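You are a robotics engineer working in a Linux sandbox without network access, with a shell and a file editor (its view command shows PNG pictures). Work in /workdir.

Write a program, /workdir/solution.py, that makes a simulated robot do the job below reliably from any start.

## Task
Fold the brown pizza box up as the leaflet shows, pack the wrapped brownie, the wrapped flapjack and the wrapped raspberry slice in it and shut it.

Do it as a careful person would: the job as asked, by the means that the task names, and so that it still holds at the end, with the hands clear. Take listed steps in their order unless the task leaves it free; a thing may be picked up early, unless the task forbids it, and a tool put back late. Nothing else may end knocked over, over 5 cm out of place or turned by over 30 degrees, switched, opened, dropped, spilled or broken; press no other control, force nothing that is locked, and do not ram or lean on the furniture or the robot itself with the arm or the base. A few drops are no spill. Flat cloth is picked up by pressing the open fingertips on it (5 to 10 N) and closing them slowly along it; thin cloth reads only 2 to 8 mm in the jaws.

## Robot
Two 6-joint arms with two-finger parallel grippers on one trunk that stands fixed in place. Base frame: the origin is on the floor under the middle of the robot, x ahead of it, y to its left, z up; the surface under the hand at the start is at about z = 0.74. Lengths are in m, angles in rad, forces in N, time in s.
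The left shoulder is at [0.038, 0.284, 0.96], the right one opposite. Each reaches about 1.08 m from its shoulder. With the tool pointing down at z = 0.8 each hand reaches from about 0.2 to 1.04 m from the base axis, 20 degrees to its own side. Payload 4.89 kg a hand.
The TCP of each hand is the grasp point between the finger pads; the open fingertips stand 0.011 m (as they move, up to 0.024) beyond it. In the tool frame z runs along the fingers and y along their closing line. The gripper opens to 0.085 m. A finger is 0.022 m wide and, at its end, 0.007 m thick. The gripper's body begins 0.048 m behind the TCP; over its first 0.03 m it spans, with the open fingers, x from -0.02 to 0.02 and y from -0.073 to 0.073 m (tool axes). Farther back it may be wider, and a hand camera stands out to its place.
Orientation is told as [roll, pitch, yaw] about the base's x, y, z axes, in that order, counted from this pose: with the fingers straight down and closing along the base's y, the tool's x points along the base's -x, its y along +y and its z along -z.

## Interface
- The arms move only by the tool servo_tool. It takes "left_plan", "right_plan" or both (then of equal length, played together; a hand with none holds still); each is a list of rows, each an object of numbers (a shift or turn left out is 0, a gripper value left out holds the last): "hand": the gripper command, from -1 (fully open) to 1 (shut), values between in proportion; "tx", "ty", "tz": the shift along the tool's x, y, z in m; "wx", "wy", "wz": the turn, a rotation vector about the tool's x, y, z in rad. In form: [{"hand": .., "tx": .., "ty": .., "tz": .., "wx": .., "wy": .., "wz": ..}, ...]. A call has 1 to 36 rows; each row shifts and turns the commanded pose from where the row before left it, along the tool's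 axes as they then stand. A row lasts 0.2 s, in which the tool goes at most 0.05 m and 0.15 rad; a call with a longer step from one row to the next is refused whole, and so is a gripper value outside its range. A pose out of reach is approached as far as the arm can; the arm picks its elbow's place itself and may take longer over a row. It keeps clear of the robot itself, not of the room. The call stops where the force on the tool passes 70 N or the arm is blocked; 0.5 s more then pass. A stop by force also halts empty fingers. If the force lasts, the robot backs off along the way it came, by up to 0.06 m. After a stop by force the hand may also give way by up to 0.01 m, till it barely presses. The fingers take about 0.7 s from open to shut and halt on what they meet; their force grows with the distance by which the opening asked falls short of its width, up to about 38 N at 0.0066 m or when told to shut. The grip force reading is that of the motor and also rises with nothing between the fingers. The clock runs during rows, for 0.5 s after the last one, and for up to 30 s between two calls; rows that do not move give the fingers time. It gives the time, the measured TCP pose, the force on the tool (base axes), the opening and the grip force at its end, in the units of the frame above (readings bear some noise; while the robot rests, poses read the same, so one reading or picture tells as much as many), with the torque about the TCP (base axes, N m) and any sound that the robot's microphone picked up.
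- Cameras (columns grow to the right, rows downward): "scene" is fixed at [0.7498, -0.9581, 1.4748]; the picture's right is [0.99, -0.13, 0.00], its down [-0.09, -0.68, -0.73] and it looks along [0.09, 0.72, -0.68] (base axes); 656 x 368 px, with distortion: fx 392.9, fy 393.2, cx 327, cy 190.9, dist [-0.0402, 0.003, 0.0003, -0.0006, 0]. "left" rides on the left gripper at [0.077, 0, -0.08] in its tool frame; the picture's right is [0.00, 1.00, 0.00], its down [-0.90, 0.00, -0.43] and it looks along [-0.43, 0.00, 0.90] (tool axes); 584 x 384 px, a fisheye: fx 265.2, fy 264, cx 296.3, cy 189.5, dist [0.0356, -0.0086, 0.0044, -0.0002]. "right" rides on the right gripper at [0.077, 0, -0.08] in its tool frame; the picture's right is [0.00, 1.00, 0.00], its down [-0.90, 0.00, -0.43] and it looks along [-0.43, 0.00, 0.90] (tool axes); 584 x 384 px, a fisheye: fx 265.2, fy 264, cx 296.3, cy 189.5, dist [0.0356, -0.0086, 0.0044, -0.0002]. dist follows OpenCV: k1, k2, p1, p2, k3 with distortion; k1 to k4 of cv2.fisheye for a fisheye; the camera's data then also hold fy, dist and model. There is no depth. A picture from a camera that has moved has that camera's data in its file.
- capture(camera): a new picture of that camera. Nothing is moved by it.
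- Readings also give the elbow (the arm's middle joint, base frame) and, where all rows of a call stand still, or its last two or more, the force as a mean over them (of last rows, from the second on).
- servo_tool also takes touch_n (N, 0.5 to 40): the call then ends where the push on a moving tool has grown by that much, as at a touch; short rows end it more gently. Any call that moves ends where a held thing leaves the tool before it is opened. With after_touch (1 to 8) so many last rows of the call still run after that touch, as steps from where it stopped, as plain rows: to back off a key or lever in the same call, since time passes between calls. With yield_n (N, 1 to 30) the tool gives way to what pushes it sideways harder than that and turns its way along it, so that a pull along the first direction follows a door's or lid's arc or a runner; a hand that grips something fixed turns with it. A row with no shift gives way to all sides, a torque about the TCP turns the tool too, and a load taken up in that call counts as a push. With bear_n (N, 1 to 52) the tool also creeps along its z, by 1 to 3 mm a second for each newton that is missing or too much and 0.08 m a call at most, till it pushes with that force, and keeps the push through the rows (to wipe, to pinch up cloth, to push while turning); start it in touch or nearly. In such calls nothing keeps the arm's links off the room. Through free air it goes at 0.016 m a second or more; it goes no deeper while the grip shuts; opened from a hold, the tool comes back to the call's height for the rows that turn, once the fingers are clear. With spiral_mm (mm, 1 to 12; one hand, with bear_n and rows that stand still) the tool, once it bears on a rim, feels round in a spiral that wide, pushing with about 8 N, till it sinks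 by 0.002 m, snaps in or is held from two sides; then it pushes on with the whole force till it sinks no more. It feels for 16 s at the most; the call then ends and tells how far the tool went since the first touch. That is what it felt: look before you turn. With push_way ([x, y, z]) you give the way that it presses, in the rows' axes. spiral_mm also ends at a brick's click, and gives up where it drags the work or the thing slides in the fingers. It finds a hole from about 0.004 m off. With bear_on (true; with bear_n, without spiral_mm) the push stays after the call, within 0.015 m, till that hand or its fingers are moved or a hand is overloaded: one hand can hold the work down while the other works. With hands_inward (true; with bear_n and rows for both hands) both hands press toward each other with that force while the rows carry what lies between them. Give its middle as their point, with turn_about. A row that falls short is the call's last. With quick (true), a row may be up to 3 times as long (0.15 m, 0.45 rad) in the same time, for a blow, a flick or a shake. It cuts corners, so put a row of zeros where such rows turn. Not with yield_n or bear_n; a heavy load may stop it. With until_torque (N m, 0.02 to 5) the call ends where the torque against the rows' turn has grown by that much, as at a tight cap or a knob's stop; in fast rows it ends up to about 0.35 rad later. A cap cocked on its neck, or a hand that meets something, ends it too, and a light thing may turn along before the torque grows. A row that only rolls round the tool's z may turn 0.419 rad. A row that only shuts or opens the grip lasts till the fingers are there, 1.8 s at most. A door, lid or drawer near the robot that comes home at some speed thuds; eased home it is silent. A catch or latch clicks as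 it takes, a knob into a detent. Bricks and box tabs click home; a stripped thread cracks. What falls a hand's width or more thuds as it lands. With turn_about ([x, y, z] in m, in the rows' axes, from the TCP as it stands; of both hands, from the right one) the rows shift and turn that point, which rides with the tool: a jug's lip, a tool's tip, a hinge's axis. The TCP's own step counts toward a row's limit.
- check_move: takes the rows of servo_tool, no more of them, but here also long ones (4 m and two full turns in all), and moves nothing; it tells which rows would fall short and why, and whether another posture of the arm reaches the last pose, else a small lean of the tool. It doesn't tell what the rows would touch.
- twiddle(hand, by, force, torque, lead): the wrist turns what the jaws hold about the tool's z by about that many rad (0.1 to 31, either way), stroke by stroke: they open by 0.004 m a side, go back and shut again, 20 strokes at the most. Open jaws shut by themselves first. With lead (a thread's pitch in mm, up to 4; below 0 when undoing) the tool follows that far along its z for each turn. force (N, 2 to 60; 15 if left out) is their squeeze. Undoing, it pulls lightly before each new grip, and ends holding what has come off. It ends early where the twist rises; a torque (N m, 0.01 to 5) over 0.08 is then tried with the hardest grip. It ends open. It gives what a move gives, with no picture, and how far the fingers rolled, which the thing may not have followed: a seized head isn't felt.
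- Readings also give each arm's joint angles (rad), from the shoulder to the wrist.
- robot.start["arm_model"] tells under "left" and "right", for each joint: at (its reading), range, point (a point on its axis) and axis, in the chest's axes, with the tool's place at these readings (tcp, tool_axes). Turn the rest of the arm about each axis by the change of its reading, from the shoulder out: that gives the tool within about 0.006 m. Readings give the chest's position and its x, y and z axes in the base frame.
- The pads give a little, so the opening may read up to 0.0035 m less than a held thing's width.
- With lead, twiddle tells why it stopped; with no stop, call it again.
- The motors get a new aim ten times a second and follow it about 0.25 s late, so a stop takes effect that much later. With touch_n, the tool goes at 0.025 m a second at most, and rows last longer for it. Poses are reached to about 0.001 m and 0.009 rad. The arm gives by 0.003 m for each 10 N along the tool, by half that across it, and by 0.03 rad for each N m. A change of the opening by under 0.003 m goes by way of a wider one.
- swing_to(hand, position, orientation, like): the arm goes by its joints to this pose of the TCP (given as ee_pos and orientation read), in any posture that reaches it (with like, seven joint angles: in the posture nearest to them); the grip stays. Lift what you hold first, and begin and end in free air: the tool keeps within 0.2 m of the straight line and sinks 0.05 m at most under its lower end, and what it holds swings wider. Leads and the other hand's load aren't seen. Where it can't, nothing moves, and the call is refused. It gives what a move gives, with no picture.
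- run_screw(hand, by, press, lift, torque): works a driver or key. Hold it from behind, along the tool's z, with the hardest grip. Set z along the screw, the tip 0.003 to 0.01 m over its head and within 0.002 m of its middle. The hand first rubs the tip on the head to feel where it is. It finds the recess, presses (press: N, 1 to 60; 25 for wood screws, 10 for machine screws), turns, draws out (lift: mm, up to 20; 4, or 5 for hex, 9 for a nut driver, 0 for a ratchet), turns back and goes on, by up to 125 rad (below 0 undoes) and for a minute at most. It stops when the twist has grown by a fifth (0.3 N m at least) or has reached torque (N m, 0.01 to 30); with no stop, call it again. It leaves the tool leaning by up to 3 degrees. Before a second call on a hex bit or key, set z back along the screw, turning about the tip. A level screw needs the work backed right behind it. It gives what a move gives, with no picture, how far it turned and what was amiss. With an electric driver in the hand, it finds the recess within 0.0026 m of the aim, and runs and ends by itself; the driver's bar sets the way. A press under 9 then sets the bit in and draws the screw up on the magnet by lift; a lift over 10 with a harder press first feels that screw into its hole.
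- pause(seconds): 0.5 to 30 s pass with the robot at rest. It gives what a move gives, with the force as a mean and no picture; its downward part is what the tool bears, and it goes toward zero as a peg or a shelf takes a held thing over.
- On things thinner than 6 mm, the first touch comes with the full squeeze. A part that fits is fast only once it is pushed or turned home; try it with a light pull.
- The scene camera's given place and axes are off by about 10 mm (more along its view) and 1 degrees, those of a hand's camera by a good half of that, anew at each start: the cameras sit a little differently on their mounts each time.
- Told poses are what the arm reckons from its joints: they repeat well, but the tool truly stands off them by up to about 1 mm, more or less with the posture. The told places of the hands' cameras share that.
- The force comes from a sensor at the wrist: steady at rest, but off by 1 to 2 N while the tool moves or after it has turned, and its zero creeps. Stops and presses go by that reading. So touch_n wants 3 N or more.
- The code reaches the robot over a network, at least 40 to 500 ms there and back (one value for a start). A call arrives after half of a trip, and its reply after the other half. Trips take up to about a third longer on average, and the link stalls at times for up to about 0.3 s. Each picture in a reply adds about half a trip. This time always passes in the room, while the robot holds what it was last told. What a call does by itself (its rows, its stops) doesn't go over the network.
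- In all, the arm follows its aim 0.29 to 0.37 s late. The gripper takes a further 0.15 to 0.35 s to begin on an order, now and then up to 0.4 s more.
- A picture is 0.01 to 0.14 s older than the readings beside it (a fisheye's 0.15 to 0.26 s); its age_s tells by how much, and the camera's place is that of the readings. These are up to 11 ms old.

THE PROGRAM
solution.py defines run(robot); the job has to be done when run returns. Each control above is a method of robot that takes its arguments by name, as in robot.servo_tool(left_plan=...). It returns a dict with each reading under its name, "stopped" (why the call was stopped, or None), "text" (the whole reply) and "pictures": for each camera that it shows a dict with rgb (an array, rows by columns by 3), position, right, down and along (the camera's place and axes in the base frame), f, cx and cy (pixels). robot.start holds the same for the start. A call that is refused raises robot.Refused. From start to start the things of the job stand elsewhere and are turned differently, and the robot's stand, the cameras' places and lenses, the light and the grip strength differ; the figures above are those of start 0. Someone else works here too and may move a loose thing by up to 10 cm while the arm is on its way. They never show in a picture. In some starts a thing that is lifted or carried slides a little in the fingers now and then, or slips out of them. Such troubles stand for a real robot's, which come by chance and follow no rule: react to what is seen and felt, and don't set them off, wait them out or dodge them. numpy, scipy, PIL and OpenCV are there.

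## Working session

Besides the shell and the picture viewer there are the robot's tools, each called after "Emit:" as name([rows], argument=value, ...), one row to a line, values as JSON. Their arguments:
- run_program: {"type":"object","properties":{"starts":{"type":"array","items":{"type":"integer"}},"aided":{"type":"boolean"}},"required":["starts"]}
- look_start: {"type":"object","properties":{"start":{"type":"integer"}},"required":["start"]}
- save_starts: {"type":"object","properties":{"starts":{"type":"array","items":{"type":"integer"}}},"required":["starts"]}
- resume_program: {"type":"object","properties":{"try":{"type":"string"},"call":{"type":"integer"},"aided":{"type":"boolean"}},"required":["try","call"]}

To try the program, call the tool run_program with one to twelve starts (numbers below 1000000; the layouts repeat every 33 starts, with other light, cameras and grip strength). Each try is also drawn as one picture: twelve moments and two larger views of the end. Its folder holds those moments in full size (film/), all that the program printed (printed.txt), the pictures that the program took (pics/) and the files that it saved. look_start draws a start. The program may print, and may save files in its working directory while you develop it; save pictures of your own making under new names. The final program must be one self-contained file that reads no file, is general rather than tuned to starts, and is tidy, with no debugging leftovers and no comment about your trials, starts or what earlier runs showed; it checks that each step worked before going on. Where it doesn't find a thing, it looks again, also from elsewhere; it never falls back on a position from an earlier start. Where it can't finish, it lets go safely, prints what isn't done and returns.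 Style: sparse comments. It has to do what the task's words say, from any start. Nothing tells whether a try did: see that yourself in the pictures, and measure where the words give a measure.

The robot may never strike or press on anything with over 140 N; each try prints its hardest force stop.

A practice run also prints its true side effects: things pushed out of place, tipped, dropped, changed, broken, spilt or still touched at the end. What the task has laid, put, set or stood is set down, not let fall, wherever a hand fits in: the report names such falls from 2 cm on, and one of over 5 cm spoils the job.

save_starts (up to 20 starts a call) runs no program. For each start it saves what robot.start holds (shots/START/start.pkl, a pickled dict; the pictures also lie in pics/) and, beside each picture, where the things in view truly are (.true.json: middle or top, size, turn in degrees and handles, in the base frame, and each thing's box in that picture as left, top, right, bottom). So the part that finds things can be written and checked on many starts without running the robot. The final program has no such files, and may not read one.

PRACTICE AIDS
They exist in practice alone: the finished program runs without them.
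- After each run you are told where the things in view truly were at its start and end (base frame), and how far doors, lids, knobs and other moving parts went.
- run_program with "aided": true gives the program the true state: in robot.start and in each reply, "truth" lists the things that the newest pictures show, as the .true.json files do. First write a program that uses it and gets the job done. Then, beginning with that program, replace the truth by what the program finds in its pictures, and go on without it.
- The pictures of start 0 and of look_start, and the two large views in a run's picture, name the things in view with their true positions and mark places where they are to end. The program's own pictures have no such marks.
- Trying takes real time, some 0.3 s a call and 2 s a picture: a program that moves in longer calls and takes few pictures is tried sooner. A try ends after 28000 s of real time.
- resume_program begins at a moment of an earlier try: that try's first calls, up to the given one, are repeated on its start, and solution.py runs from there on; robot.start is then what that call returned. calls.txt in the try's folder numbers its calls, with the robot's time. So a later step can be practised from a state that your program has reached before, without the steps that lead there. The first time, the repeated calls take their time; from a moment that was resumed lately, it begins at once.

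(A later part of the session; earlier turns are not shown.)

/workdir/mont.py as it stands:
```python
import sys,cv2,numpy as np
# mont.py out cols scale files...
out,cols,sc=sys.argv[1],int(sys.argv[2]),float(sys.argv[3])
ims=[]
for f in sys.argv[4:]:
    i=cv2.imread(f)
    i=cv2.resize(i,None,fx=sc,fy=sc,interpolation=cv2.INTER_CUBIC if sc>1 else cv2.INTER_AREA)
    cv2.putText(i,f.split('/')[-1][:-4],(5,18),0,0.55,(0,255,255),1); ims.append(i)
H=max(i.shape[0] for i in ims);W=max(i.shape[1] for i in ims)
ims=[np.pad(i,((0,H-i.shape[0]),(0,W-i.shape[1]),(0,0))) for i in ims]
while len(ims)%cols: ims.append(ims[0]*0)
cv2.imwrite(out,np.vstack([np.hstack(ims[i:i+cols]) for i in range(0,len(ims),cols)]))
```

```bash
cd /workdir; head -12 runs/004_start0/printed.txt | cut -c1-250; cat > dev/cam.py <<'E'
def project(pic, P):
    d = np.asarray(P, float) - pic['position']
    x, y, z = d @ pic['right'], d @ pic['down'], d @ pic['along']
    k = pic['dist']
    if pic['model'] == 'fisheye':
        r = np.hypot(x, y) + 1e-12; t = np.arctan2(r, z); t2 = t * t
        s = t * (1 + t2 * (k[0] + t2 * (k[1] + t2 * (k[2] + t2 * k[3])))) / r
        u, v = x * s, y * s
    else:
        x, y = x / z, y / z; r2 = x * x + y * y
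        s = 1 + r2 * (k[0] + r2 * (k[1] + r2 * k[4]))
        u = x * s + 2 * k[2] * x * y + k[3] * (r2 + 2 * x * x)
        v = y * s + k[2] * (r2 + 2 * y * y) + 2 * k[3] * x * y
    return np.stack([pic['f'] * u + pic['cx'], pic['fy'] * v + pic['cy']], -1)
def ortho(pic, o, ex, ey, xr, yr, res):
    X, Y = np.meshgrid(np.arange(*xr, res), np.arange(*yr, res))
    P = np.asarray(o) + X[..., None] * np.asarray(ex) + Y[..., None] * np.asarray(ey)
    uv = project(pic, P).astype(np.float32)
    return cv2.remap(pic['rgb'], uv[..., 0], uv[..., 1], cv2.INTER_CUBIC), uv
E
cd runs/004_start0; python3 - <<'E'
import cv2,numpy as np
ims=[cv2.imread(f'l{i}.png')[::-1,::-1][90:330,130:450] for i in range(9)]
ims=[cv2.resize(i,None,fx=2,fy=2,interpolation=cv2.INTER_CUBIC) for i in ims]
cv2.imwrite('../../tmp/m.png',np.vstack([np.hstack(ims[i:i+3][::-1]) for i in (0,3,6)]))
E
```

```text
[ 1.1119 -0.4127  1.003 ] [1.1003, -0.4048, 1.0036] [0.007, -0.7, -0.157] [2.2, 3.7, 0.7]
[ 1.1306 -0.2942  1.003 ] [1.1005, -0.3947, 1.0032] [0.007, -0.702, -0.157] [2.1, 3.3, 1.3]
[ 1.1494 -0.1757  1.003 ] [1.101, -0.3838, 1.0031] [0.007, -0.71, -0.157] [2.2, 3.4, 0.9]
[ 1.0625 -0.4049  0.933 ] [1.062, -0.4058, 0.9328] [-0.002, -0.704, -0.157] [2.2, 3.5, 0.2]
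[ 1.0812 -0.2864  0.933 ] [1.0805, -0.2866, 0.9317] [-0.002, -0.696, -0.157] [2.3, 3.5, 0.8]
[ 1.1    -0.1678  0.933 ] [1.0884, -0.2361, 0.9325] [-0.002, -0.698, -0.155] [2.3, 3.1, 1.3]
[ 1.0328 -0.4002  0.853 ] [1.0332, -0.3999, 0.8533] [0.002, -0.701, -0.157] [2.2, 4.0, 0.6]
[ 1.0516 -0.2817  0.853 ] [1.0517, -0.2822, 0.8534] [0.002, -0.701, -0.157] [2.2, 3.1, 1.0]
[ 1.0704 -0.1631  0.853 ] [1.0703, -0.1632, 0.8531] [0.002, -0.696, -0.157] [1.7, 3.1, 1.0]
[{'name': 'box leaflet', 'centre': [1.18, -0.302, 0.873], 'size': [0.42, 0.193, 0.265], 'yaw': -81.0, 'tilt': 0, 'foot_top_z': [0.74, 1.005]}]
{'name': 'brown pizza box', 'centre': [0.78, -0.224, 0.741], 'size': [0.183, 0.193, 0.003], 'yaw': -160.0, 'tilt': 0, 'foot_top_z': [0.74, 0.743]}
{'name': 'wrapped brownie', 'centre': [0.728, 0.062, 0.751], 'size': [0.112, 0.04, 0.022], 'yaw': -86.0, 'tilt': 0, 'foot_top_z': [0.74, 0.762]}
```

View /workdir/tmp/m.png

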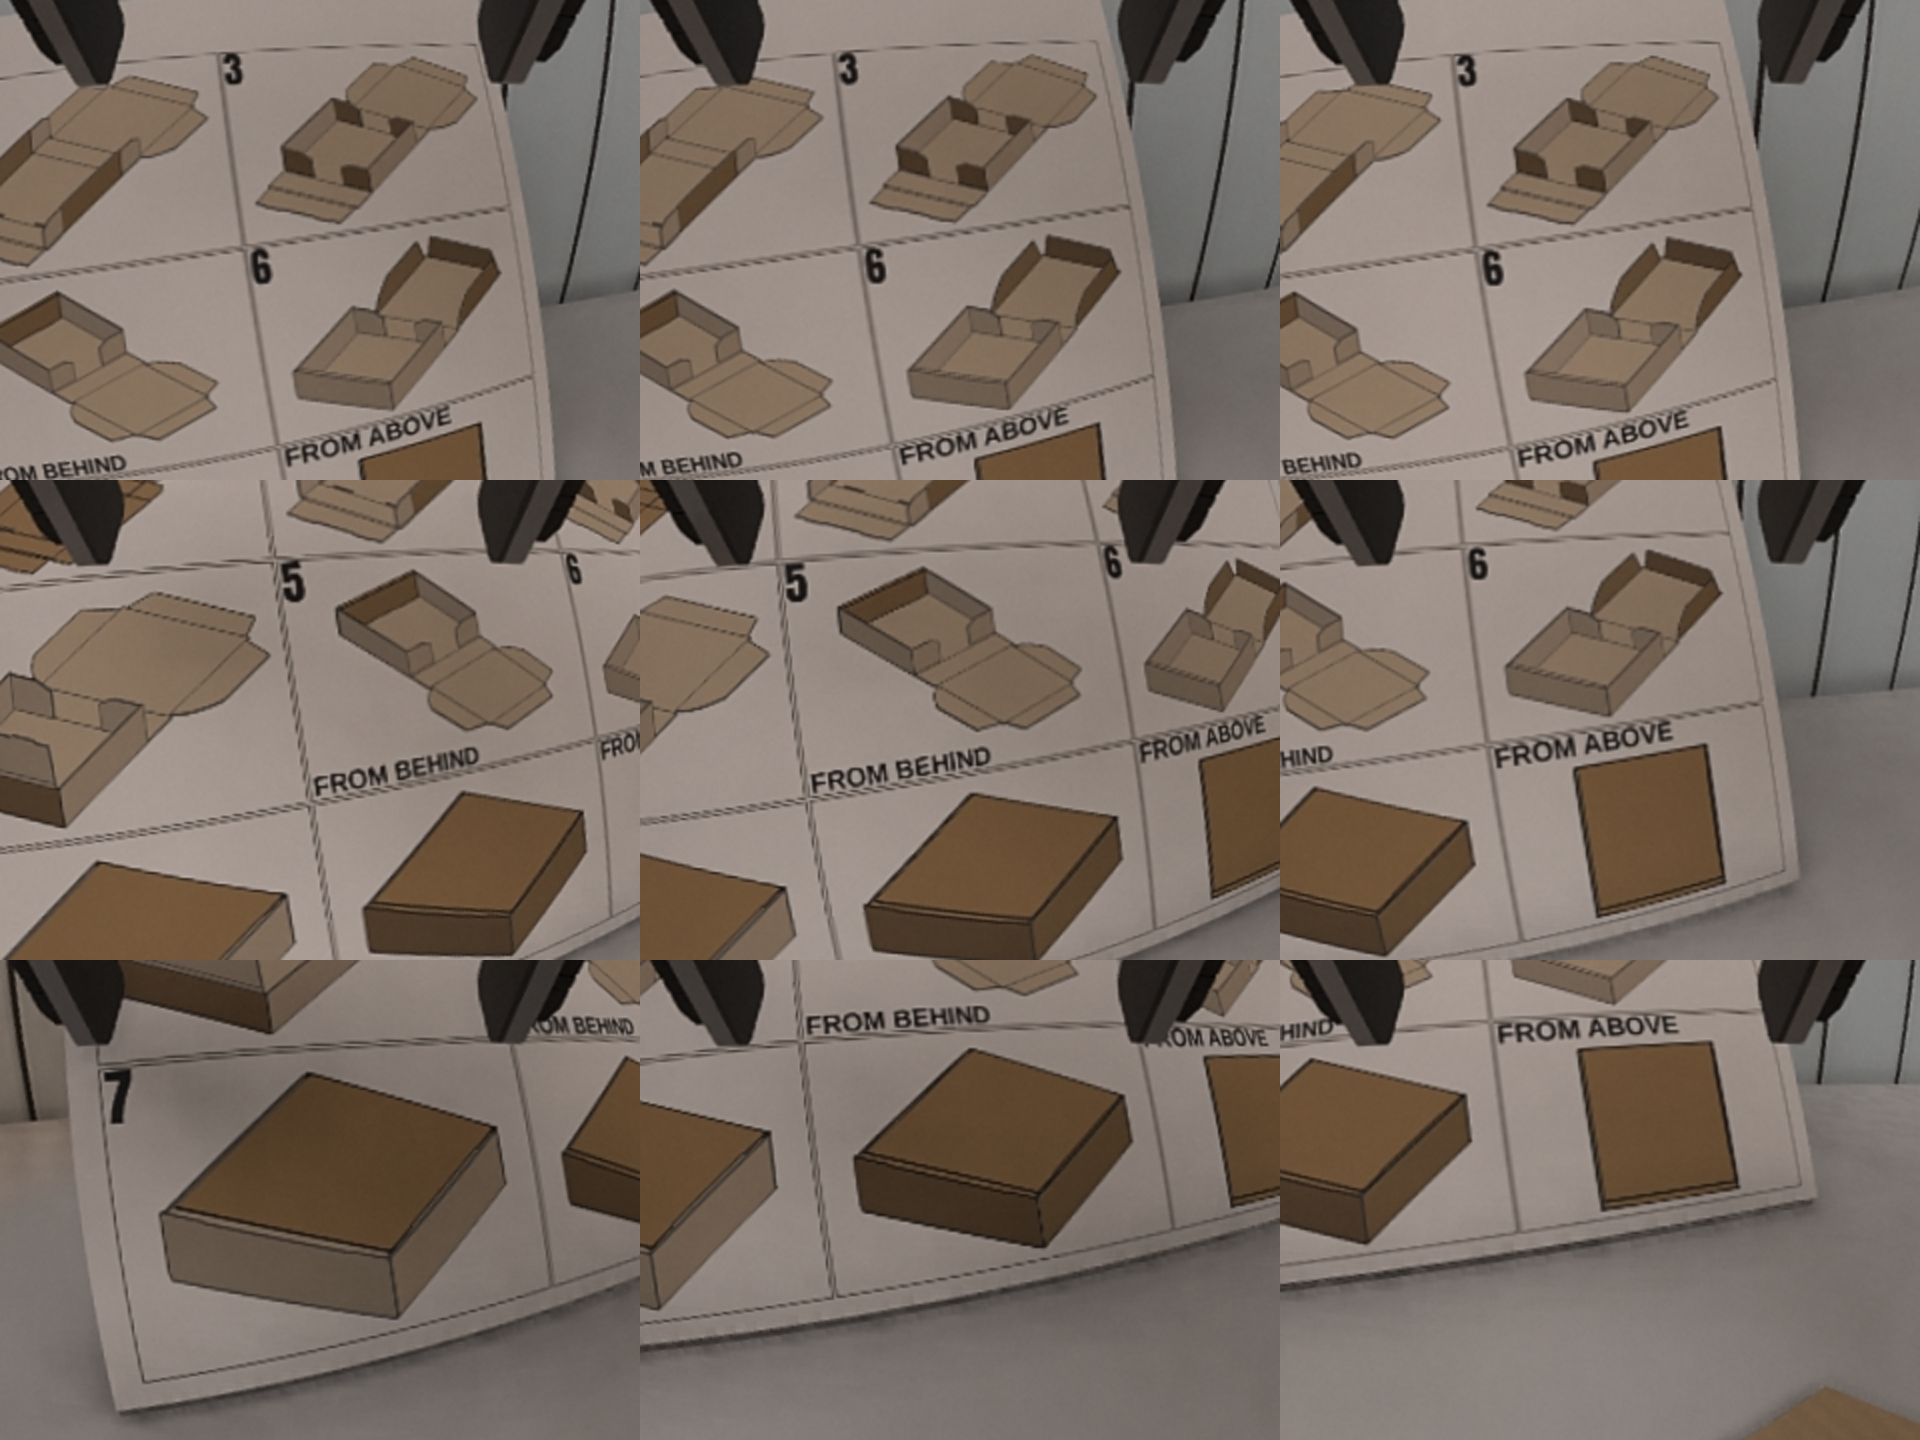

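```bash
cd /workdir; cat > geo.py <<'E'
import json,numpy as np,collections
np.set_printoptions(precision=1,suppress=True)
acc=collections.defaultdict(list)
for s in range(33):
    T={}
    for c in ['scene','right','left']:
        for t in json.load(open(f'shots/{s}/pics/000_{c}.true.json'))['things']: T[t['name']]=t
    b=T['brown pizza box']; c=np.array(b['centre']); a=np.radians(b['yaw'])
    if 'brown pizza box lid' in T:
        d=np.array(T['brown pizza box lid']['centre'])-np.array(T.get('brown pizza box inner wall',b)['centre']); a=np.arctan2(d[1],d[0])-np.pi/2
    R=np.array([[np.cos(a),-np.sin(a),0],[np.sin(a),np.cos(a),0],[0,0,1]])
    for n,t in T.items():
        if 'pivot' in t:
            acc[n].append(np.r_[R.T@(t['centre']-c),R.T@(t['pivot']-c),R.T@(t.get('handles',[c])[0]-c),R.T@t['axis']/1000]*1000)
    if 'box leaflet' in T: print(s,T['box leaflet']['centre'],T['box leaflet']['yaw'],end='; ')
print()
for n,v in acc.items(): print(n[16:].ljust(16),len(v),np.mean(v,0))
E
python3 geo.py
cat dev/lib0.py dev/cam.py > tmp/L.py; cd tmp; python3 - <<'E'
from L import *
a=np.radians(-159.7); ex=np.array([np.cos(a),np.sin(a),0]); ey=np.array([-np.sin(a),np.cos(a),0])
out=[]
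for n,yr in [('b0',(-0.22,-0.03)),('b1',(-0.03,0.19)),('b2',(0.19,0.39))]:
    p=pickle.load(open(f'../runs/003_start0/{n}.pkl','rb'))
    im,_=ortho(p,[0.78,-0.224,0.743],ey,ex,yr,(-0.02,0.16),0.0004)
    out.append(im)
im=np.hstack(out)[...,::-1].copy()
im=cv2.convertScaleAbs(im,alpha=1.8,beta=-40)
for y in np.arange(-0.2,0.39,0.02):
    u=int((y+0.22)/0.0004); cv2.line(im,(u,0),(u,12),(255,255,255),1); cv2.putText(im,'%d'%round(y*1000),(u-12,26),0,0.35,(255,255,255))
for x in np.arange(0,0.16,0.02):
    v=int((x+0.02)/0.0004); cv2.line(im,(0,v),(12,v),(255,255,255),1); cv2.putText(im,'%d'%round(x*1000),(14,v+4),0,0.35,(255,255,255))
cv2.imwrite('m.png',im)
E
```

```text
right side       33 [117.1   0.1   0.   91.6   0.    0.    0.    0.    0.   -0.   -1.    0. ]
right back ear   32 [117.1 121.7   0.  117.7  93.3   0.  112.8 143.7   0.    1.   -0.    0. ]
right front ear  31 [ 117.  -122.5    0.   117.8  -93.1    0.   112.7 -145.2    0.    -1.
   -0.     0. ]
back wall        32 [ -0.1 122.3   0.    0.   96.5   0.    0.    0.    0.    1.   -0.    0. ]
front wall       31 [  -0.  -122.2    0.    -0.   -96.6    0.     0.     0.     0.    -1.
    0.     0. ]
right lid wing   30 [107.2 242.7   0.   87.1 239.4   0.  122.1 254.4   0.   -0.   -1.    0. ]
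wall top         23 [   0.  -151.1    0.     0.1 -147.6    0.     0.     0.     0.    -1.
   -0.     0. ]
lid              30 [ -0.1 239.3   0.   -0.  147.6   0.    0.    0.    0.    1.   -0.    0. ]
inner wall       21 [  -0.1 -179.3    0.    -0.  -154.2    0.     0.  -196.6    0.    -1.
   -0.     0. ]
left side        17 [-117.2    0.1    0.   -91.4    0.2    0.     0.     0.     0.    -0.
    1.     0. ]
left back ear    22 [-117.   121.8    0.  -117.7   93.1    0.  -106.6  143.8    0.     1.
    0.     0. ]
left front ear   6 [-116.9 -122.3    0.  -117.4  -93.     0.  -106.8 -145.2    0.    -1.
   -0.     0. ]
lid flap         14 [  0.1 351.8   0.   -0.  330.6   0.    0.2 365.6   0.    1.   -0.    0. ]
left lid wing    12 [-107.1  242.9    0.   -86.9  239.3    0.  -121.8  254.5    0.     0.
    1.     0. ]
```

View /workdir/tmp/m.png

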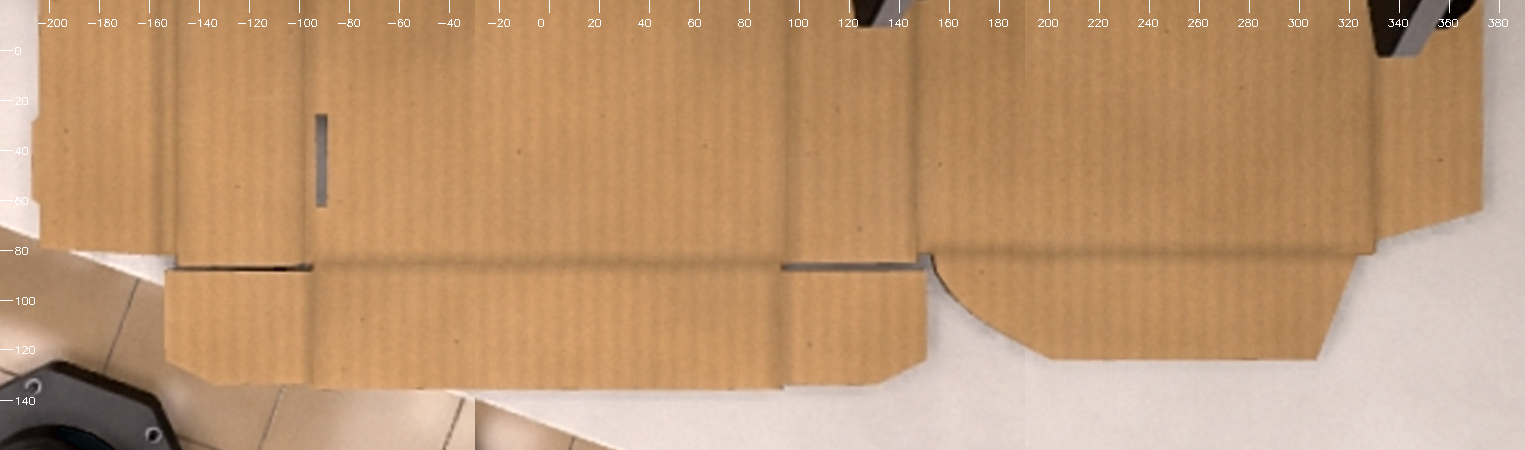

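```bash
cd /workdir; cat > dev/lib0.py <<'E'
import numpy as np, cv2, pickle, time
from scipy.spatial.transform import Rotation as Rot
np.set_printoptions(precision=4, suppress=True, linewidth=160)
R0 = np.diag([-1., 1., -1.])
UP = np.array([0, 0, 1.])
def rpy(r=0, p=0, y=0):
    return Rot.from_euler('xyz', [r, p, y]).as_matrix() @ R0
def rot(axis, deg):
    axis = np.asarray(axis, float)
    return Rot.from_rotvec(axis / np.linalg.norm(axis) * np.radians(deg)).as_matrix()
def to_rpy(R):
    return Rot.from_matrix(R @ R0).as_euler('xyz')
LOG = open('log.txt', 'w')
def log(*a):
    print(*a, file=LOG, flush=True)
SH = {'right side':'RS','left side':'LS','right back ear':'RBE','left back ear':'LBE','right front ear':'RFE','left front ear':'LFE','back wall':'BW','front wall':'FW','wall top':'WT','inner wall':'IW','lid':'LID','lid flap':'FLAP','right lid wing':'RW','left lid wing':'LW'}
class Bot:
    def __init__(s, robot):
        s.r = robot; s.last = robot.start; s.T = {}; s.upd()
    def upd(s):
        for t in s.last.get('truth', []): s.T[t['name']] = t
    def state(s):
        o = []
        for t in s.last.get('truth', []):
            if t['name'] == 'brown pizza box': o.insert(0, 'box%s %s t%s' % (t['centre'], t['yaw'], t['tilt']))
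            elif 'now' in t and abs(t['now']) > 0.6: o.append('%s=%g' % (SH[t['name'][16:]], t['now']))
        return ' '.join(o)
    def note(s, tag, hs=('left', 'right')):
        r = s.last
        log(tag, 't=%.1f' % r['t'], *['%s p%s F%s w%.1f' % (h[0].upper(), (np.array(r[h + '_ee_pos']) * 1000).round(1).tolist(), r[h + '_ft_force'], r[h + '_grip_width'] * 1000) for h in hs], s.state(), r['stopped'] or '', r.get('sound', ''))
    def pose(s, h):
        return np.array(s.last[h + '_ee_pos']), rpy(*s.last[h + '_orientation'])
    def rows(s, h, way, step=0.045, turn=0.14):
        p, R = s.pose(h); out = []
        for w in way:
            q, Q = np.array(w[0], float), w[1]
            rv = Rot.from_matrix(R.T @ Q).as_rotvec()
            n = max(1, int(np.ceil(max(np.linalg.norm(q - p) / step, np.linalg.norm(rv) / turn))))
            d = (q - p) / n
            for i in range(n):
                t = R.T @ d
                row = dict(zip(('tx', 'ty', 'tz', 'wx', 'wy', 'wz'), map(float, [*t, *(rv / n)])))
                if len(w) > 2 and w[2] is not None: row['hand'] = float(w[2])
                out.append(row); R = R @ Rot.from_rotvec(rv / n).as_matrix()
            p = q
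        return out
    def send(s, **k):
        s.last = s.r.servo_tool(**k); s.upd(); return s.last
    def go(s, h, way, step=0.045, turn=0.14, **k):
        rows = s.rows(h, way, step, turn)
        for i in range(0, len(rows), 36):
            s.send(**{h + '_plan': rows[i:i + 36]}, **k)
            if s.last['stopped']: break
        return s.last
    def shot(s, c, name):
        r = s.r.capture(camera=c); p = r['pictures'][c]
        if 'truth' in r: s.last['truth'] = r['truth']; s.upd()
        pickle.dump(p, open(name + '.pkl', 'wb'))
        cv2.imwrite(name + '.png', p['rgb'][..., ::-1]); return p
    def frame(s):
        b = s.T['brown pizza box']; a = b['yaw']
        return np.array([*b['centre'][:2], 0.74]), rot(UP, a)
E
cat > dev/e2.py <<'E'
def run(robot):
    b = Bot(robot); o, B = b.frame()
    W = lambda x, y, z: o + B @ np.array([x, y, z]) / 1000
    ex, ey = B[:, 0], B[:, 1]
    b.shot('scene', 's0')
    RL = rot(ex, 30) @ rpy(0, 0, -0.8)
    log(RL[:, 2])
    b.go('left', [(W(20, -60, 150), RL, 1), (W(20, -60, 40), RL, 1)]); b.note('L above')
    p, _ = b.pose('left')
    b.go('left', [(p - UP * 0.03, RL)], touch_n=10); b.note('L touch'); log(b.last['text'])
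    b.send(left_plan=[{}] * 4); b.note('L still')
    b.send(left_plan=[{}] * 4); b.note('L still')
    b.send(left_plan=[{}] * 6, bear_n=20, bear_on=True, push_way=(RL.T @ -UP).tolist()); b.note('L bear')
    # right hand: closing line along box x, leaning outward
    yaw = np.arctan2(ex[1], ex[0]) - np.pi / 2
    RR = rot(ey, 10) @ rpy(0, 0, yaw)
    log(RR)
    tip = lambda R: R @ np.array([0, 0.0425, 0.011])
    y = 50
    b.go('right', [(W(150, y, 150) - tip(RR), RR, -1), (W(150, y, 12) - tip(RR), RR, -1)]); b.note('R above')
    b.shot('right', 'r0')
    b.go('right', [(W(150, y, -8) - tip(RR), RR)], touch_n=4, step=0.002); b.note('R table')
    p, _ = b.pose('right'); log('tip', B.T @ (p + tip(RR) - o) * 1000)
    b.send(right_plan=[{}] * 3); b.note('R still')
    b.go('right', [(p + UP * 0.001, RR)]); b.note('R up')
    p, _ = b.pose('right')
    b.go('right', [(p - ex * 0.015, RR)], touch_n=4, step=0.002); b.note('R edge')
    p, _ = b.pose('right'); q = B.T @ (p + tip(RR) - o) * 1000; log('tip', q)
    r = 51.5
    for a in [5, 10, 20, 30, 45, 60, 75, 90]:
        t = np.radians(a)
        b.go('right', [(W(q[0] - r + (r - 0.7) * np.cos(t), y, q[2] + r * np.sin(t) * (1 if a < 50 else 0.8)) - tip(RR), RR)], step=0.004); b.note('arc %d' % a)
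        if a in (20, 90): b.shot('scene', 's%d' % a); b.shot('right', 'r%d' % a)
    b.go('right', [(W(150, y, 45) - tip(RR), RR)], step=0.01); b.note('back')
    b.last = robot.pause(seconds=5); b.note('wait')
    b.shot('scene', 's99')
E
cat dev/lib0.py dev/e2.py > solution.py
```

```text
(no output)
```

Emit:
run_program(starts=[22], aided=true)

```text
start 22: the program ran to its end; ended at 44 s after 27 calls; force stops 0; side effects: bake box is still touched; picture: runs/005_start22/film.png
truly, at the start (base frame, m): brown pizza box middle [0.745, -0.111, 0.741], turned -179.0 degrees; wrapped brownie middle [0.742, 0.171, 0.751], turned -93.0 degrees; brown pizza box inside top [0.745, -0.113, 0.743], turned -179.0 degrees; wrapped flapjack middle [0.827, 0.169, 0.751], turned 63.0 degrees; wrapped raspberry slice middle [0.949, -0.035, 0.751], turned -70.0 degrees; brown pizza box right back ear middle [0.631, -0.236, 0.741], turned to 0.0 degrees (shut 90.0, open 0.0); brown pizza box back wall middle [0.748, -0.233, 0.741], turned to -0.0 degrees (shut 90.0, open 0.0); brown pizza box right lid wing middle [0.644, -0.356, 0.741], turned to 0.0 degrees (shut 90.0, open 0.0); brown pizza box right side middle [0.628, -0.114, 0.741], turned to 0.0 degrees (shut 90.0, open 0.0); brown pizza box inner wall middle [0.741, 0.068, 0.741], turned to 0.0 degrees (shut 90.0, open 0.0); brown pizza box lid middle [0.751, -0.35, 0.741], turned to 0.0 degrees (shut 90.0, open 0.0); brown pizza box right front ear middle [0.625, 0.009, 0.741], turned to -0.0 degrees (shut 90.0, open 0.0); brown pizza box wall top middle [0.742, 0.04, 0.741], turned to -0.0 degrees (shut 90.0, open 0.0); brown pizza box front wall middle [0.742, 0.011, 0.741], turned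 to -0.0 degrees (shut 90.0, open 0.0); brown pizza box left back ear middle [0.865, -0.23, 0.741], turned to 0.0 degrees (shut 90.0, open 0.0); brown pizza box left lid wing middle [0.858, -0.351, 0.741], turned to 0.0 degrees (shut 90.0, open 0.0)
truly, at the end (base frame, m): brown pizza box middle [0.746, -0.111, 0.741], turned -179.0 degrees; wrapped brownie middle [0.742, 0.171, 0.751], turned -93.0 degrees; brown pizza box inside top [0.746, -0.113, 0.743], turned -179.0 degrees; wrapped flapjack middle [0.827, 0.169, 0.751], turned 63.0 degrees; wrapped raspberry slice middle [0.949, -0.035, 0.751], turned -70.0 degrees; brown pizza box front wall middle [0.743, 0.011, 0.741], turned to 0.0 degrees (shut 90.0, open 0.0); brown pizza box right side middle [0.629, -0.114, 0.741], turned to 0.0 degrees (shut 90.0, open 0.0); brown pizza box right back ear middle [0.631, -0.236, 0.742], turned to 0.0 degrees (shut 90.0, open 0.0); brown pizza box wall top middle [0.742, 0.04, 0.742], turned to -0.0 degrees (shut 90.0, open 0.0); brown pizza box right front ear middle [0.626, 0.009, 0.742], turned to 0.0 degrees (shut 90.0, open 0.0); brown pizza box inner wall middle [0.742, 0.068, 0.742], turned to -0.0 degrees (shut 90.0, open 0.0); brown pizza box back wall middle [0.748, -0.233, 0.741], turned to 0.0 degrees (shut 90.0, open 0.0); brown pizza box left side middle [0.863, -0.109, 0.741], turned to 0.0 degrees (shut 90.0, open 0.0); brown pizza box left front ear middle [0.86, 0.014, 0.741], turned to 0.0 degrees (shut 90.0, open 0.0); brown pizza box right lid wing middle [0.644, -0.356, 0.741], turned to 0.0 degrees (shut 90.0, open 0.0); brown pizza box lid middle [0.751, -0.35, 0.742], turned to -0.0 degrees (shut 90.0, open 0.0)
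truly, parts that move: brown pizza box right back ear turns from 90 (shut) to 0 (open) degrees: 0 at the start, 0 to 0 on the way, 0 at the end; brown pizza box back wall turns from 90 (shut) to 0 (open) degrees: -0 at the start, -0 to -0 on the way, 0 at the end; brown pizza box right lid wing turns from 90 (shut) to 0 (open) degrees: 0 at the start, 0 to 0 on the way, 0 at the end; brown pizza box right side turns from 90 (shut) to 0 (open) degrees: 0 at the start, 0 to 0 on the way, 0 at the end; brown pizza box inner wall turns from 90 (shut) to 0 (open) degrees: 0 at the start, 0 to 0 on the way, -0 at the end; brown pizza box lid turns from 90 (shut) to 0 (open) degrees: 0 at the start, 0 to 0 on the way, -0 at the end; brown pizza box right front ear turns from 90 (shut) to 0 (open) degrees: -0 at the start, -0 to -0 on the way, 0 at the end; brown pizza box wall top turns from 90 (shut) to 0 (open) degrees: -0 at the start, -0 to -0 on the way, -0 at the end
```

```bash
cd /workdir; d=$(ls -d runs/* | tail -1); cat $d/log.txt; cd $d; python3 ../../mont.py ../../tmp/m.png 3 1 s20.png s90.png s99.png r0.png r20.png r90.png
```

```text
[ 0.0087 -0.4999 -0.866 ]
L above t=3.2 L p[723.8, -50.9, 780.0] F[0.2, -1.7, 1.2] w0.0 R p[632.8, -239.1, 1028.5] F[0.1, -0.2, -0.2] w85.2 box[0.745, -0.111, 0.741] -179.0 t0  
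L touch t=5.1 L p[724.1, -51.0, 768.8] F[-0.4, 0.3, 1.4] w0.0 R p[632.8, -239.2, 1028.5] F[0.4, 0.1, -0.1] w85.2 box[0.745, -0.111, 0.741] -179.0 t0 stopped in row 1 (left hand): the force on the tool changed by as much as was asked; the commanded pose now lies on the row's line, as far along as the tool got 
t: 5.1
left_ee_pos: [0.7241, -0.051, 0.7688]
left_orientation: [-0.377, -0.373, -0.728]
left_ft_force: [-0.4, 0.3, 1.4]
left_moment: [-0.12, 0.0, 0.01]
left_grip_width: 0.0
left_grasp_force: 33.5
left_joint angles: [0.305, 0.929, 0.0, 1.349, 2.457, 1.075, -0.449]
left_elbow: [0.3821, 0.3109, 1.215]
right_ee_pos: [0.6328, -0.2392, 1.0285]
right_orientation: [0.0, 0.0, -0.002]
right_ft_force: [0.4, 0.1, -0.1]
right_moment: [-0.01, 0.05, 0.0]
right_grip_width: 0.0852
right_grasp_force: 0.1
right_joint angles: [0.082, 0.253, 0.0, 1.578, 1.831, 1.571, 0.082]
right_elbow: [0.166, -0.404, 1.371]
left joints allow a turn about the tool's z of: [2.618, -3.491]
chest position: [-0.0001, 0.0001, 0.9599]
chest axes: [[1.0, 0.0, 0.0], [0.0, 1.0, 0.0], [0.0, 0.0, 1.0]]
stopped in row 1 (left hand): the force on the tool changed by as much as was asked; the commanded pose now lies on the row's line, as far along as the tool got
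L still t=6.7 L p[724.1, -51.0, 768.8] F[0.4, -0.5, 1.9] w0.0 R p[632.8, -239.2, 1028.5] F[0.2, -0.5, -0.1] w85.2 box[0.745, -0.111, 0.741] -179.0 t0  
L still t=8.3 L p[724.1, -51.0, 768.8] F[0.4, -0.5, 1.8] w0.0 R p[632.8, -239.2, 1028.5] F[0.3, -0.1, 0.0] w85.2 box[0.745, -0.111, 0.741] -179.0 t0  
L bear t=10.3 L p[724.1, -50.9, 767.7] F[-4.5, 1.9, 19.7] w0.0 R p[632.3, -239.1, 1028.9] F[0.1, 0.1, -0.1] w85.2 box[0.745, -0.111, 0.741] -179.0 t0  
[[ 0.0175 -0.9847  0.1736]
 [-0.9998 -0.0172  0.003 ]
 [ 0.     -0.1736 -0.9848]]
R above t=14.4 L p[724.2, -50.9, 767.7] F[-4.9, 1.4, 20.6] w0.0 R p[635.6, -162.2, 770.6] F[2.5, 4.9, -2.5] w85.2 box[0.745, -0.111, 0.741] -179.0 t0  
R table t=17.1 L p[724.2, -50.9, 767.7] F[-3.7, 1.6, 19.8] w0.0 R p[635.7, -163.2, 759.2] F[0.0, 0.2, -0.4] w85.2 box[0.745, -0.111, 0.741] -179.0 t0 stopped in row 9 (right hand): the force on the tool changed by as much as was asked; the commanded pose now lies on the row's line, as far along as the tool got 
tip [150.1386  50.2845   0.9871]
R still t=18.5 L p[724.3, -50.9, 767.7] F[-3.9, 1.2, 19.7] w0.0 R p[635.7, -163.1, 759.4] F[0.3, 0.4, -0.2] w85.2 box[0.745, -0.111, 0.741] -179.0 t0  
R up t=19.6 L p[724.3, -50.9, 767.7] F[-3.8, 1.4, 19.5] w0.0 R p[635.7, -163.1, 759.4] F[0.2, 0.1, -0.2] w85.2 box[0.745, -0.111, 0.741] -179.0 t0  
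R edge t=22.0 L p[724.3, -50.9, 767.7] F[-3.8, 1.4, 19.5] w0.0 R p[647.7, -163.2, 761.6] F[0.8, -0.9, 0.8] w85.2 box[0.745, -0.111, 0.741] -179.0 t0 stopped in row 8 (right hand): the force on the tool changed by as much as was asked; the commanded pose now lies on the row's line, as far along as the tool got 
tip [138.1404  50.4939   3.3871]
arc 5 t=23.4 L p[724.3, -51.0, 767.7] F[-3.7, 1.3, 19.8] w0.0 R p[648.7, -162.8, 764.5] F[-0.2, 0.3, -0.7] w85.2 box[0.745, -0.111, 0.741] -179.0 t0  
arc 10 t=24.8 L p[724.4, -51.0, 767.7] F[-3.6, 1.7, 19.7] w0.0 R p[648.9, -162.1, 770.5] F[-0.2, -0.2, -0.3] w85.2 box[0.746, -0.111, 0.741] -179.0 t0  
arc 20 t=26.1 L p[724.4, -51.0, 767.7] F[-3.5, 1.5, 19.7] w0.0 R p[650.9, -163.3, 779.2] F[-0.2, 0.4, -0.7] w85.2 box[0.746, -0.111, 0.741] -179.0 t0  
arc 30 t=28.4 L p[724.4, -51.0, 767.7] F[-3.8, 1.2, 19.6] w0.0 R p[656.0, -162.1, 787.0] F[-0.1, 0.0, -0.2] w85.2 box[0.746, -0.111, 0.741] -179.0 t0  
arc 45 t=30.0 L p[724.4, -51.0, 767.7] F[-3.7, 1.3, 19.8] w0.0 R p[662.9, -162.7, 797.9] F[-0.6, -0.1, -0.2] w85.2 box[0.746, -0.111, 0.741] -179.0 t0  
arc 60 t=31.4 L p[724.4, -51.0, 767.7] F[-3.7, 1.4, 20.1] w0.0 R p[673.7, -162.1, 797.2] F[-0.3, -0.4, -0.2] w85.2 box[0.746, -0.111, 0.741] -179.0 t0  
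arc 75 t=33.2 L p[724.5, -51.0, 767.7] F[-3.5, 1.2, 20.4] w0.0 R p[685.9, -161.8, 802.0] F[-0.3, -0.3, -0.7] w85.2 box[0.746, -0.111, 0.741] -179.0 t0  
arc 90 t=34.9 L p[724.5, -51.0, 767.7] F[-3.2, 0.9, 19.8] w0.0 R p[699.5, -162.0, 802.5] F[-0.3, -0.3, -0.5] w85.2 box[0.746, -0.111, 0.741] -179.0 t0  
back t=37.6 L p[724.5, -51.0, 767.7] F[-3.0, 1.3, 19.5] w0.0 R p[635.4, -163.3, 803.3] F[0.0, 0.0, -0.5] w85.2 box[0.746, -0.111, 0.741] -179.0 t0  
wait t=43.4 L p[724.6, -51.0, 767.7] F[-2.8, 1.2, 19.8] w0.0 R p[635.5, -163.3, 803.2] F[0.0, 0.0, -0.7] w85.2 box[0.746, -0.111, 0.741] -179.0 t0  
```

View /workdir/tmp/m.png

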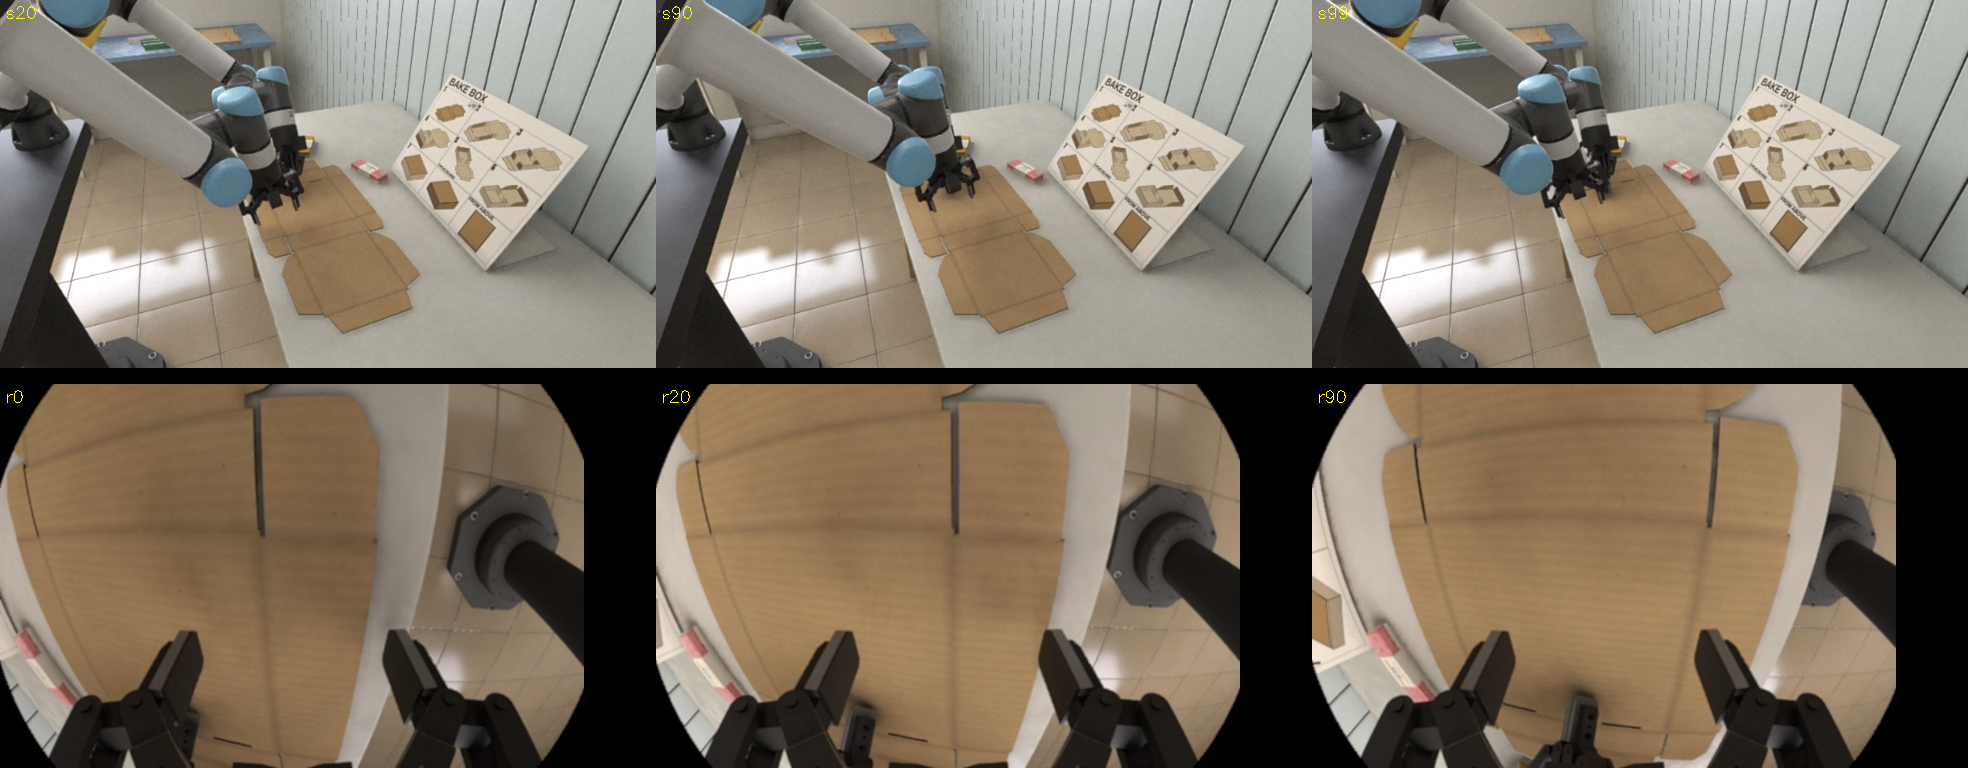

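```bash
cd /workdir; python3 - <<'E'
s=open('dev/lib0.py').read()
s=s.replace("s.r = robot; s.last = robot.start; s.T = {}; s.upd()","s.r = robot; s.last = robot.start; s.T = {}; s.upd(); s.cmd = {h: s.pose(h) for h in ('left', 'right')}")
s=s.replace("p, R = s.pose(h); out = []","p, R = s.cmd[h]; out = []")
s=s.replace("""        s.last = s.r.servo_tool(**k); s.upd(); return s.last
""","""        s.last = s.r.servo_tool(**k); s.upd()
        for h in ('left', 'right'):
            if h + '_plan' not in k: continue
            path = [s.cmd[h]]
            for row in k[h + '_plan']:
                p, R = path[-1]
                path.append((p + R @ [row.get(a, 0) for a in ('tx', 'ty', 'tz')], R @ Rot.from_rotvec([row.get(a, 0) for a in ('wx', 'wy', 'wz')]).as_matrix()))
            s.cmd[h] = path[-1]
            q, Q = s.pose(h)
            if s.last['stopped'] and 'lies on the row' in s.last['stopped']:
                best = None
                for (a, A), (c, C) in zip(path, path[1:]):
                    d = c - a; u = np.clip((q - a) @ d / (d @ d + 1e-15), 0, 1); e = np.linalg.norm(a + u * d - q)
                    if best is None or e < best[0]:
                        best = e, a + u * d, A @ Rot.from_rotvec(u * Rot.from_matrix(A.T @ C).as_rotvec()).as_matrix()
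                s.cmd[h] = best[1:]
            elif s.last['stopped']: s.cmd[h] = q, Q
        return s.last
""")
s=s.replace("""'%s p%s F%s w%.1f' % (h[0].upper(), (np.array(r[h + '_ee_pos']) * 1000).round(1).tolist(), ""","""'%s p%s e%s F%s w%.1f' % (h[0].upper(), (np.array(r[h + '_ee_pos']) * 1000).round(1).tolist(), ((np.array(r[h + '_ee_pos']) - s.cmd[h][0]) * 1000).round(1).tolist(), """)
s=s.replace("r['stopped'] or ''","(r['stopped'] or '')[:75]")
open('dev/lib0.py','w').write(s)
E
cat > dev/e3.py <<'E'
def run(robot):
    b = Bot(robot); o, B = b.frame()
    R = rpy(0,0,0); p = np.array([0.70,-0.55,0.80]); H=('right',)
    b.go('right', [(p, R, -1)]); b.note('go',H)
    b.send(right_plan=[{}]*3); b.note('still',H)
    for d in [(0,0,1)]*3+[(0,0,-1)]*3+[(1,0,0)]*3+[(-1,0,0)]*3+[(0,1,0)]*3+[(0,-1,0)]*3+[(10,0,0),(-10,0,0),(0,0,10),(0,0,-10),(0,10,0),(0,-10,0)]:
        p = p + np.array(d)/1000
        b.go('right', [(p, R)]); b.note(str(d),H)
    b.go('right', [(p-UP*0.06, R)], touch_n=5); b.note('touch',H)
    p = b.cmd['right'][0]
    for d in [(0,0,-1)]*4+[(0,0,0)]*2+[(0,0,1)]*6:
        p = p + np.array(d)/1000
        b.go('right', [(p, R)]); b.note(str(d),H)
    for g in (-0.5,0,0.5,0.8,1):
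        b.go('right', [(p+UP*0.025, R, g)]); b.send(right_plan=[{}]*4)
        b.go('right', [(p-UP*0.01, R)], touch_n=5); b.note('touch g%g'%g,H)
        b.go('right', [(b.cmd['right'][0]-UP*0.002, R)]); b.note('  2 more',H)
    b.go('right', [(p+UP*0.1, R)])
E
cat dev/lib0.py dev/e3.py > solution.py
```

```text
(no output)
```

Emit:
run_program(starts=[22])

```text
start 22: the program crashed; ended at 0 s after 0 calls; force stops 0; side effects: none; picture: runs/006_start22/film.png
truly, at the start (base frame, m): brown pizza box middle [0.745, -0.111, 0.741], turned -179.0 degrees; wrapped brownie middle [0.742, 0.171, 0.751], turned -93.0 degrees; brown pizza box inside top [0.745, -0.113, 0.743], turned -179.0 degrees; wrapped flapjack middle [0.827, 0.169, 0.751], turned 63.0 degrees; wrapped raspberry slice middle [0.949, -0.035, 0.751], turned -70.0 degrees; brown pizza box right back ear middle [0.631, -0.236, 0.741], turned to 0.0 degrees (shut 90.0, open 0.0); brown pizza box back wall middle [0.748, -0.233, 0.741], turned to -0.0 degrees (shut 90.0, open 0.0); brown pizza box right lid wing middle [0.644, -0.356, 0.741], turned to 0.0 degrees (shut 90.0, open 0.0); brown pizza box right side middle [0.628, -0.114, 0.741], turned to 0.0 degrees (shut 90.0, open 0.0); brown pizza box inner wall middle [0.741, 0.068, 0.741], turned to 0.0 degrees (shut 90.0, open 0.0); brown pizza box lid middle [0.751, -0.35, 0.741], turned to 0.0 degrees (shut 90.0, open 0.0); brown pizza box right front ear middle [0.625, 0.009, 0.741], turned to -0.0 degrees (shut 90.0, open 0.0); brown pizza box wall top middle [0.742, 0.04, 0.741], turned to -0.0 degrees (shut 90.0, open 0.0); brown pizza box front wall middle [0.742, 0.011, 0.741], turned to -0.0 degrees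 (shut 90.0, open 0.0); brown pizza box left back ear middle [0.865, -0.23, 0.741], turned to 0.0 degrees (shut 90.0, open 0.0); brown pizza box left lid wing middle [0.858, -0.351, 0.741], turned to 0.0 degrees (shut 90.0, open 0.0)
truly, at the end (base frame, m): brown pizza box middle [0.745, -0.111, 0.741], turned -179.0 degrees; wrapped brownie middle [0.742, 0.171, 0.751], turned -93.0 degrees; brown pizza box inside top [0.745, -0.113, 0.743], turned -179.0 degrees; wrapped flapjack middle [0.827, 0.169, 0.751], turned 63.0 degrees; wrapped raspberry slice middle [0.949, -0.035, 0.751], turned -70.0 degrees; brown pizza box right back ear middle [0.631, -0.236, 0.741], turned to 0.0 degrees (shut 90.0, open 0.0); brown pizza box back wall middle [0.748, -0.233, 0.741], turned to -0.0 degrees (shut 90.0, open 0.0); brown pizza box right lid wing middle [0.644, -0.356, 0.741], turned to 0.0 degrees (shut 90.0, open 0.0); brown pizza box right side middle [0.628, -0.114, 0.741], turned to 0.0 degrees (shut 90.0, open 0.0); brown pizza box inner wall middle [0.741, 0.068, 0.741], turned to 0.0 degrees (shut 90.0, open 0.0); brown pizza box lid middle [0.751, -0.35, 0.741], turned to 0.0 degrees (shut 90.0, open 0.0); brown pizza box right front ear middle [0.625, 0.009, 0.741], turned to -0.0 degrees (shut 90.0, open 0.0); brown pizza box wall top middle [0.742, 0.04, 0.741], turned to -0.0 degrees (shut 90.0, open 0.0); brown pizza box front wall middle [0.742, 0.011, 0.741], turned to -0.0 degrees (shut 90.0, open 0.0); brown pizza box left back ear middle [0.865, -0.23, 0.741], turned to 0.0 degrees (shut 90.0, open 0.0); brown pizza box left lid wing middle [0.858, -0.351, 0.741], turned to 0.0 degrees (shut 90.0, open 0.0)
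truly, parts that move: brown pizza box right back ear turns from 90 (shut) to 0 (open) degrees: 0 at the start, 0 to 0 on the way, 0 at the end; brown pizza box back wall turns from 90 (shut) to 0 (open) degrees: -0 at the start, -0 to -0 on the way, -0 at the end; brown pizza box right lid wing turns from 90 (shut) to 0 (open) degrees: 0 at the start, 0 to 0 on the way, 0 at the end; brown pizza box right side turns from 90 (shut) to 0 (open) degrees: 0 at the start, 0 to 0 on the way, 0 at the end; brown pizza box inner wall turns from 90 (shut) to 0 (open) degrees: 0 at the start, 0 to 0 on the way, 0 at the end; brown pizza box lid turns from 90 (shut) to 0 (open) degrees: 0 at the start, 0 to 0 on the way, 0 at the end; brown pizza box right front ear turns from 90 (shut) to 0 (open) degrees: -0 at the start, -0 to -0 on the way, -0 at the end; brown pizza box wall top turns from 90 (shut) to 0 (open) degrees: -0 at the start, -0 to -0 on the way, -0 at the end
Traceback (most recent call last):
  File "solution.py", line 81, in run
    b = Bot(robot); o, B = b.frame()
                           ~~~~~~~^^
  File "solution.py", line 78, in frame
    b = s.T['brown pizza box']; a = b['yaw']
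        ~~~^^^^^^^^^^^^^^^^^^^
KeyError: 'brown pizza box'
```

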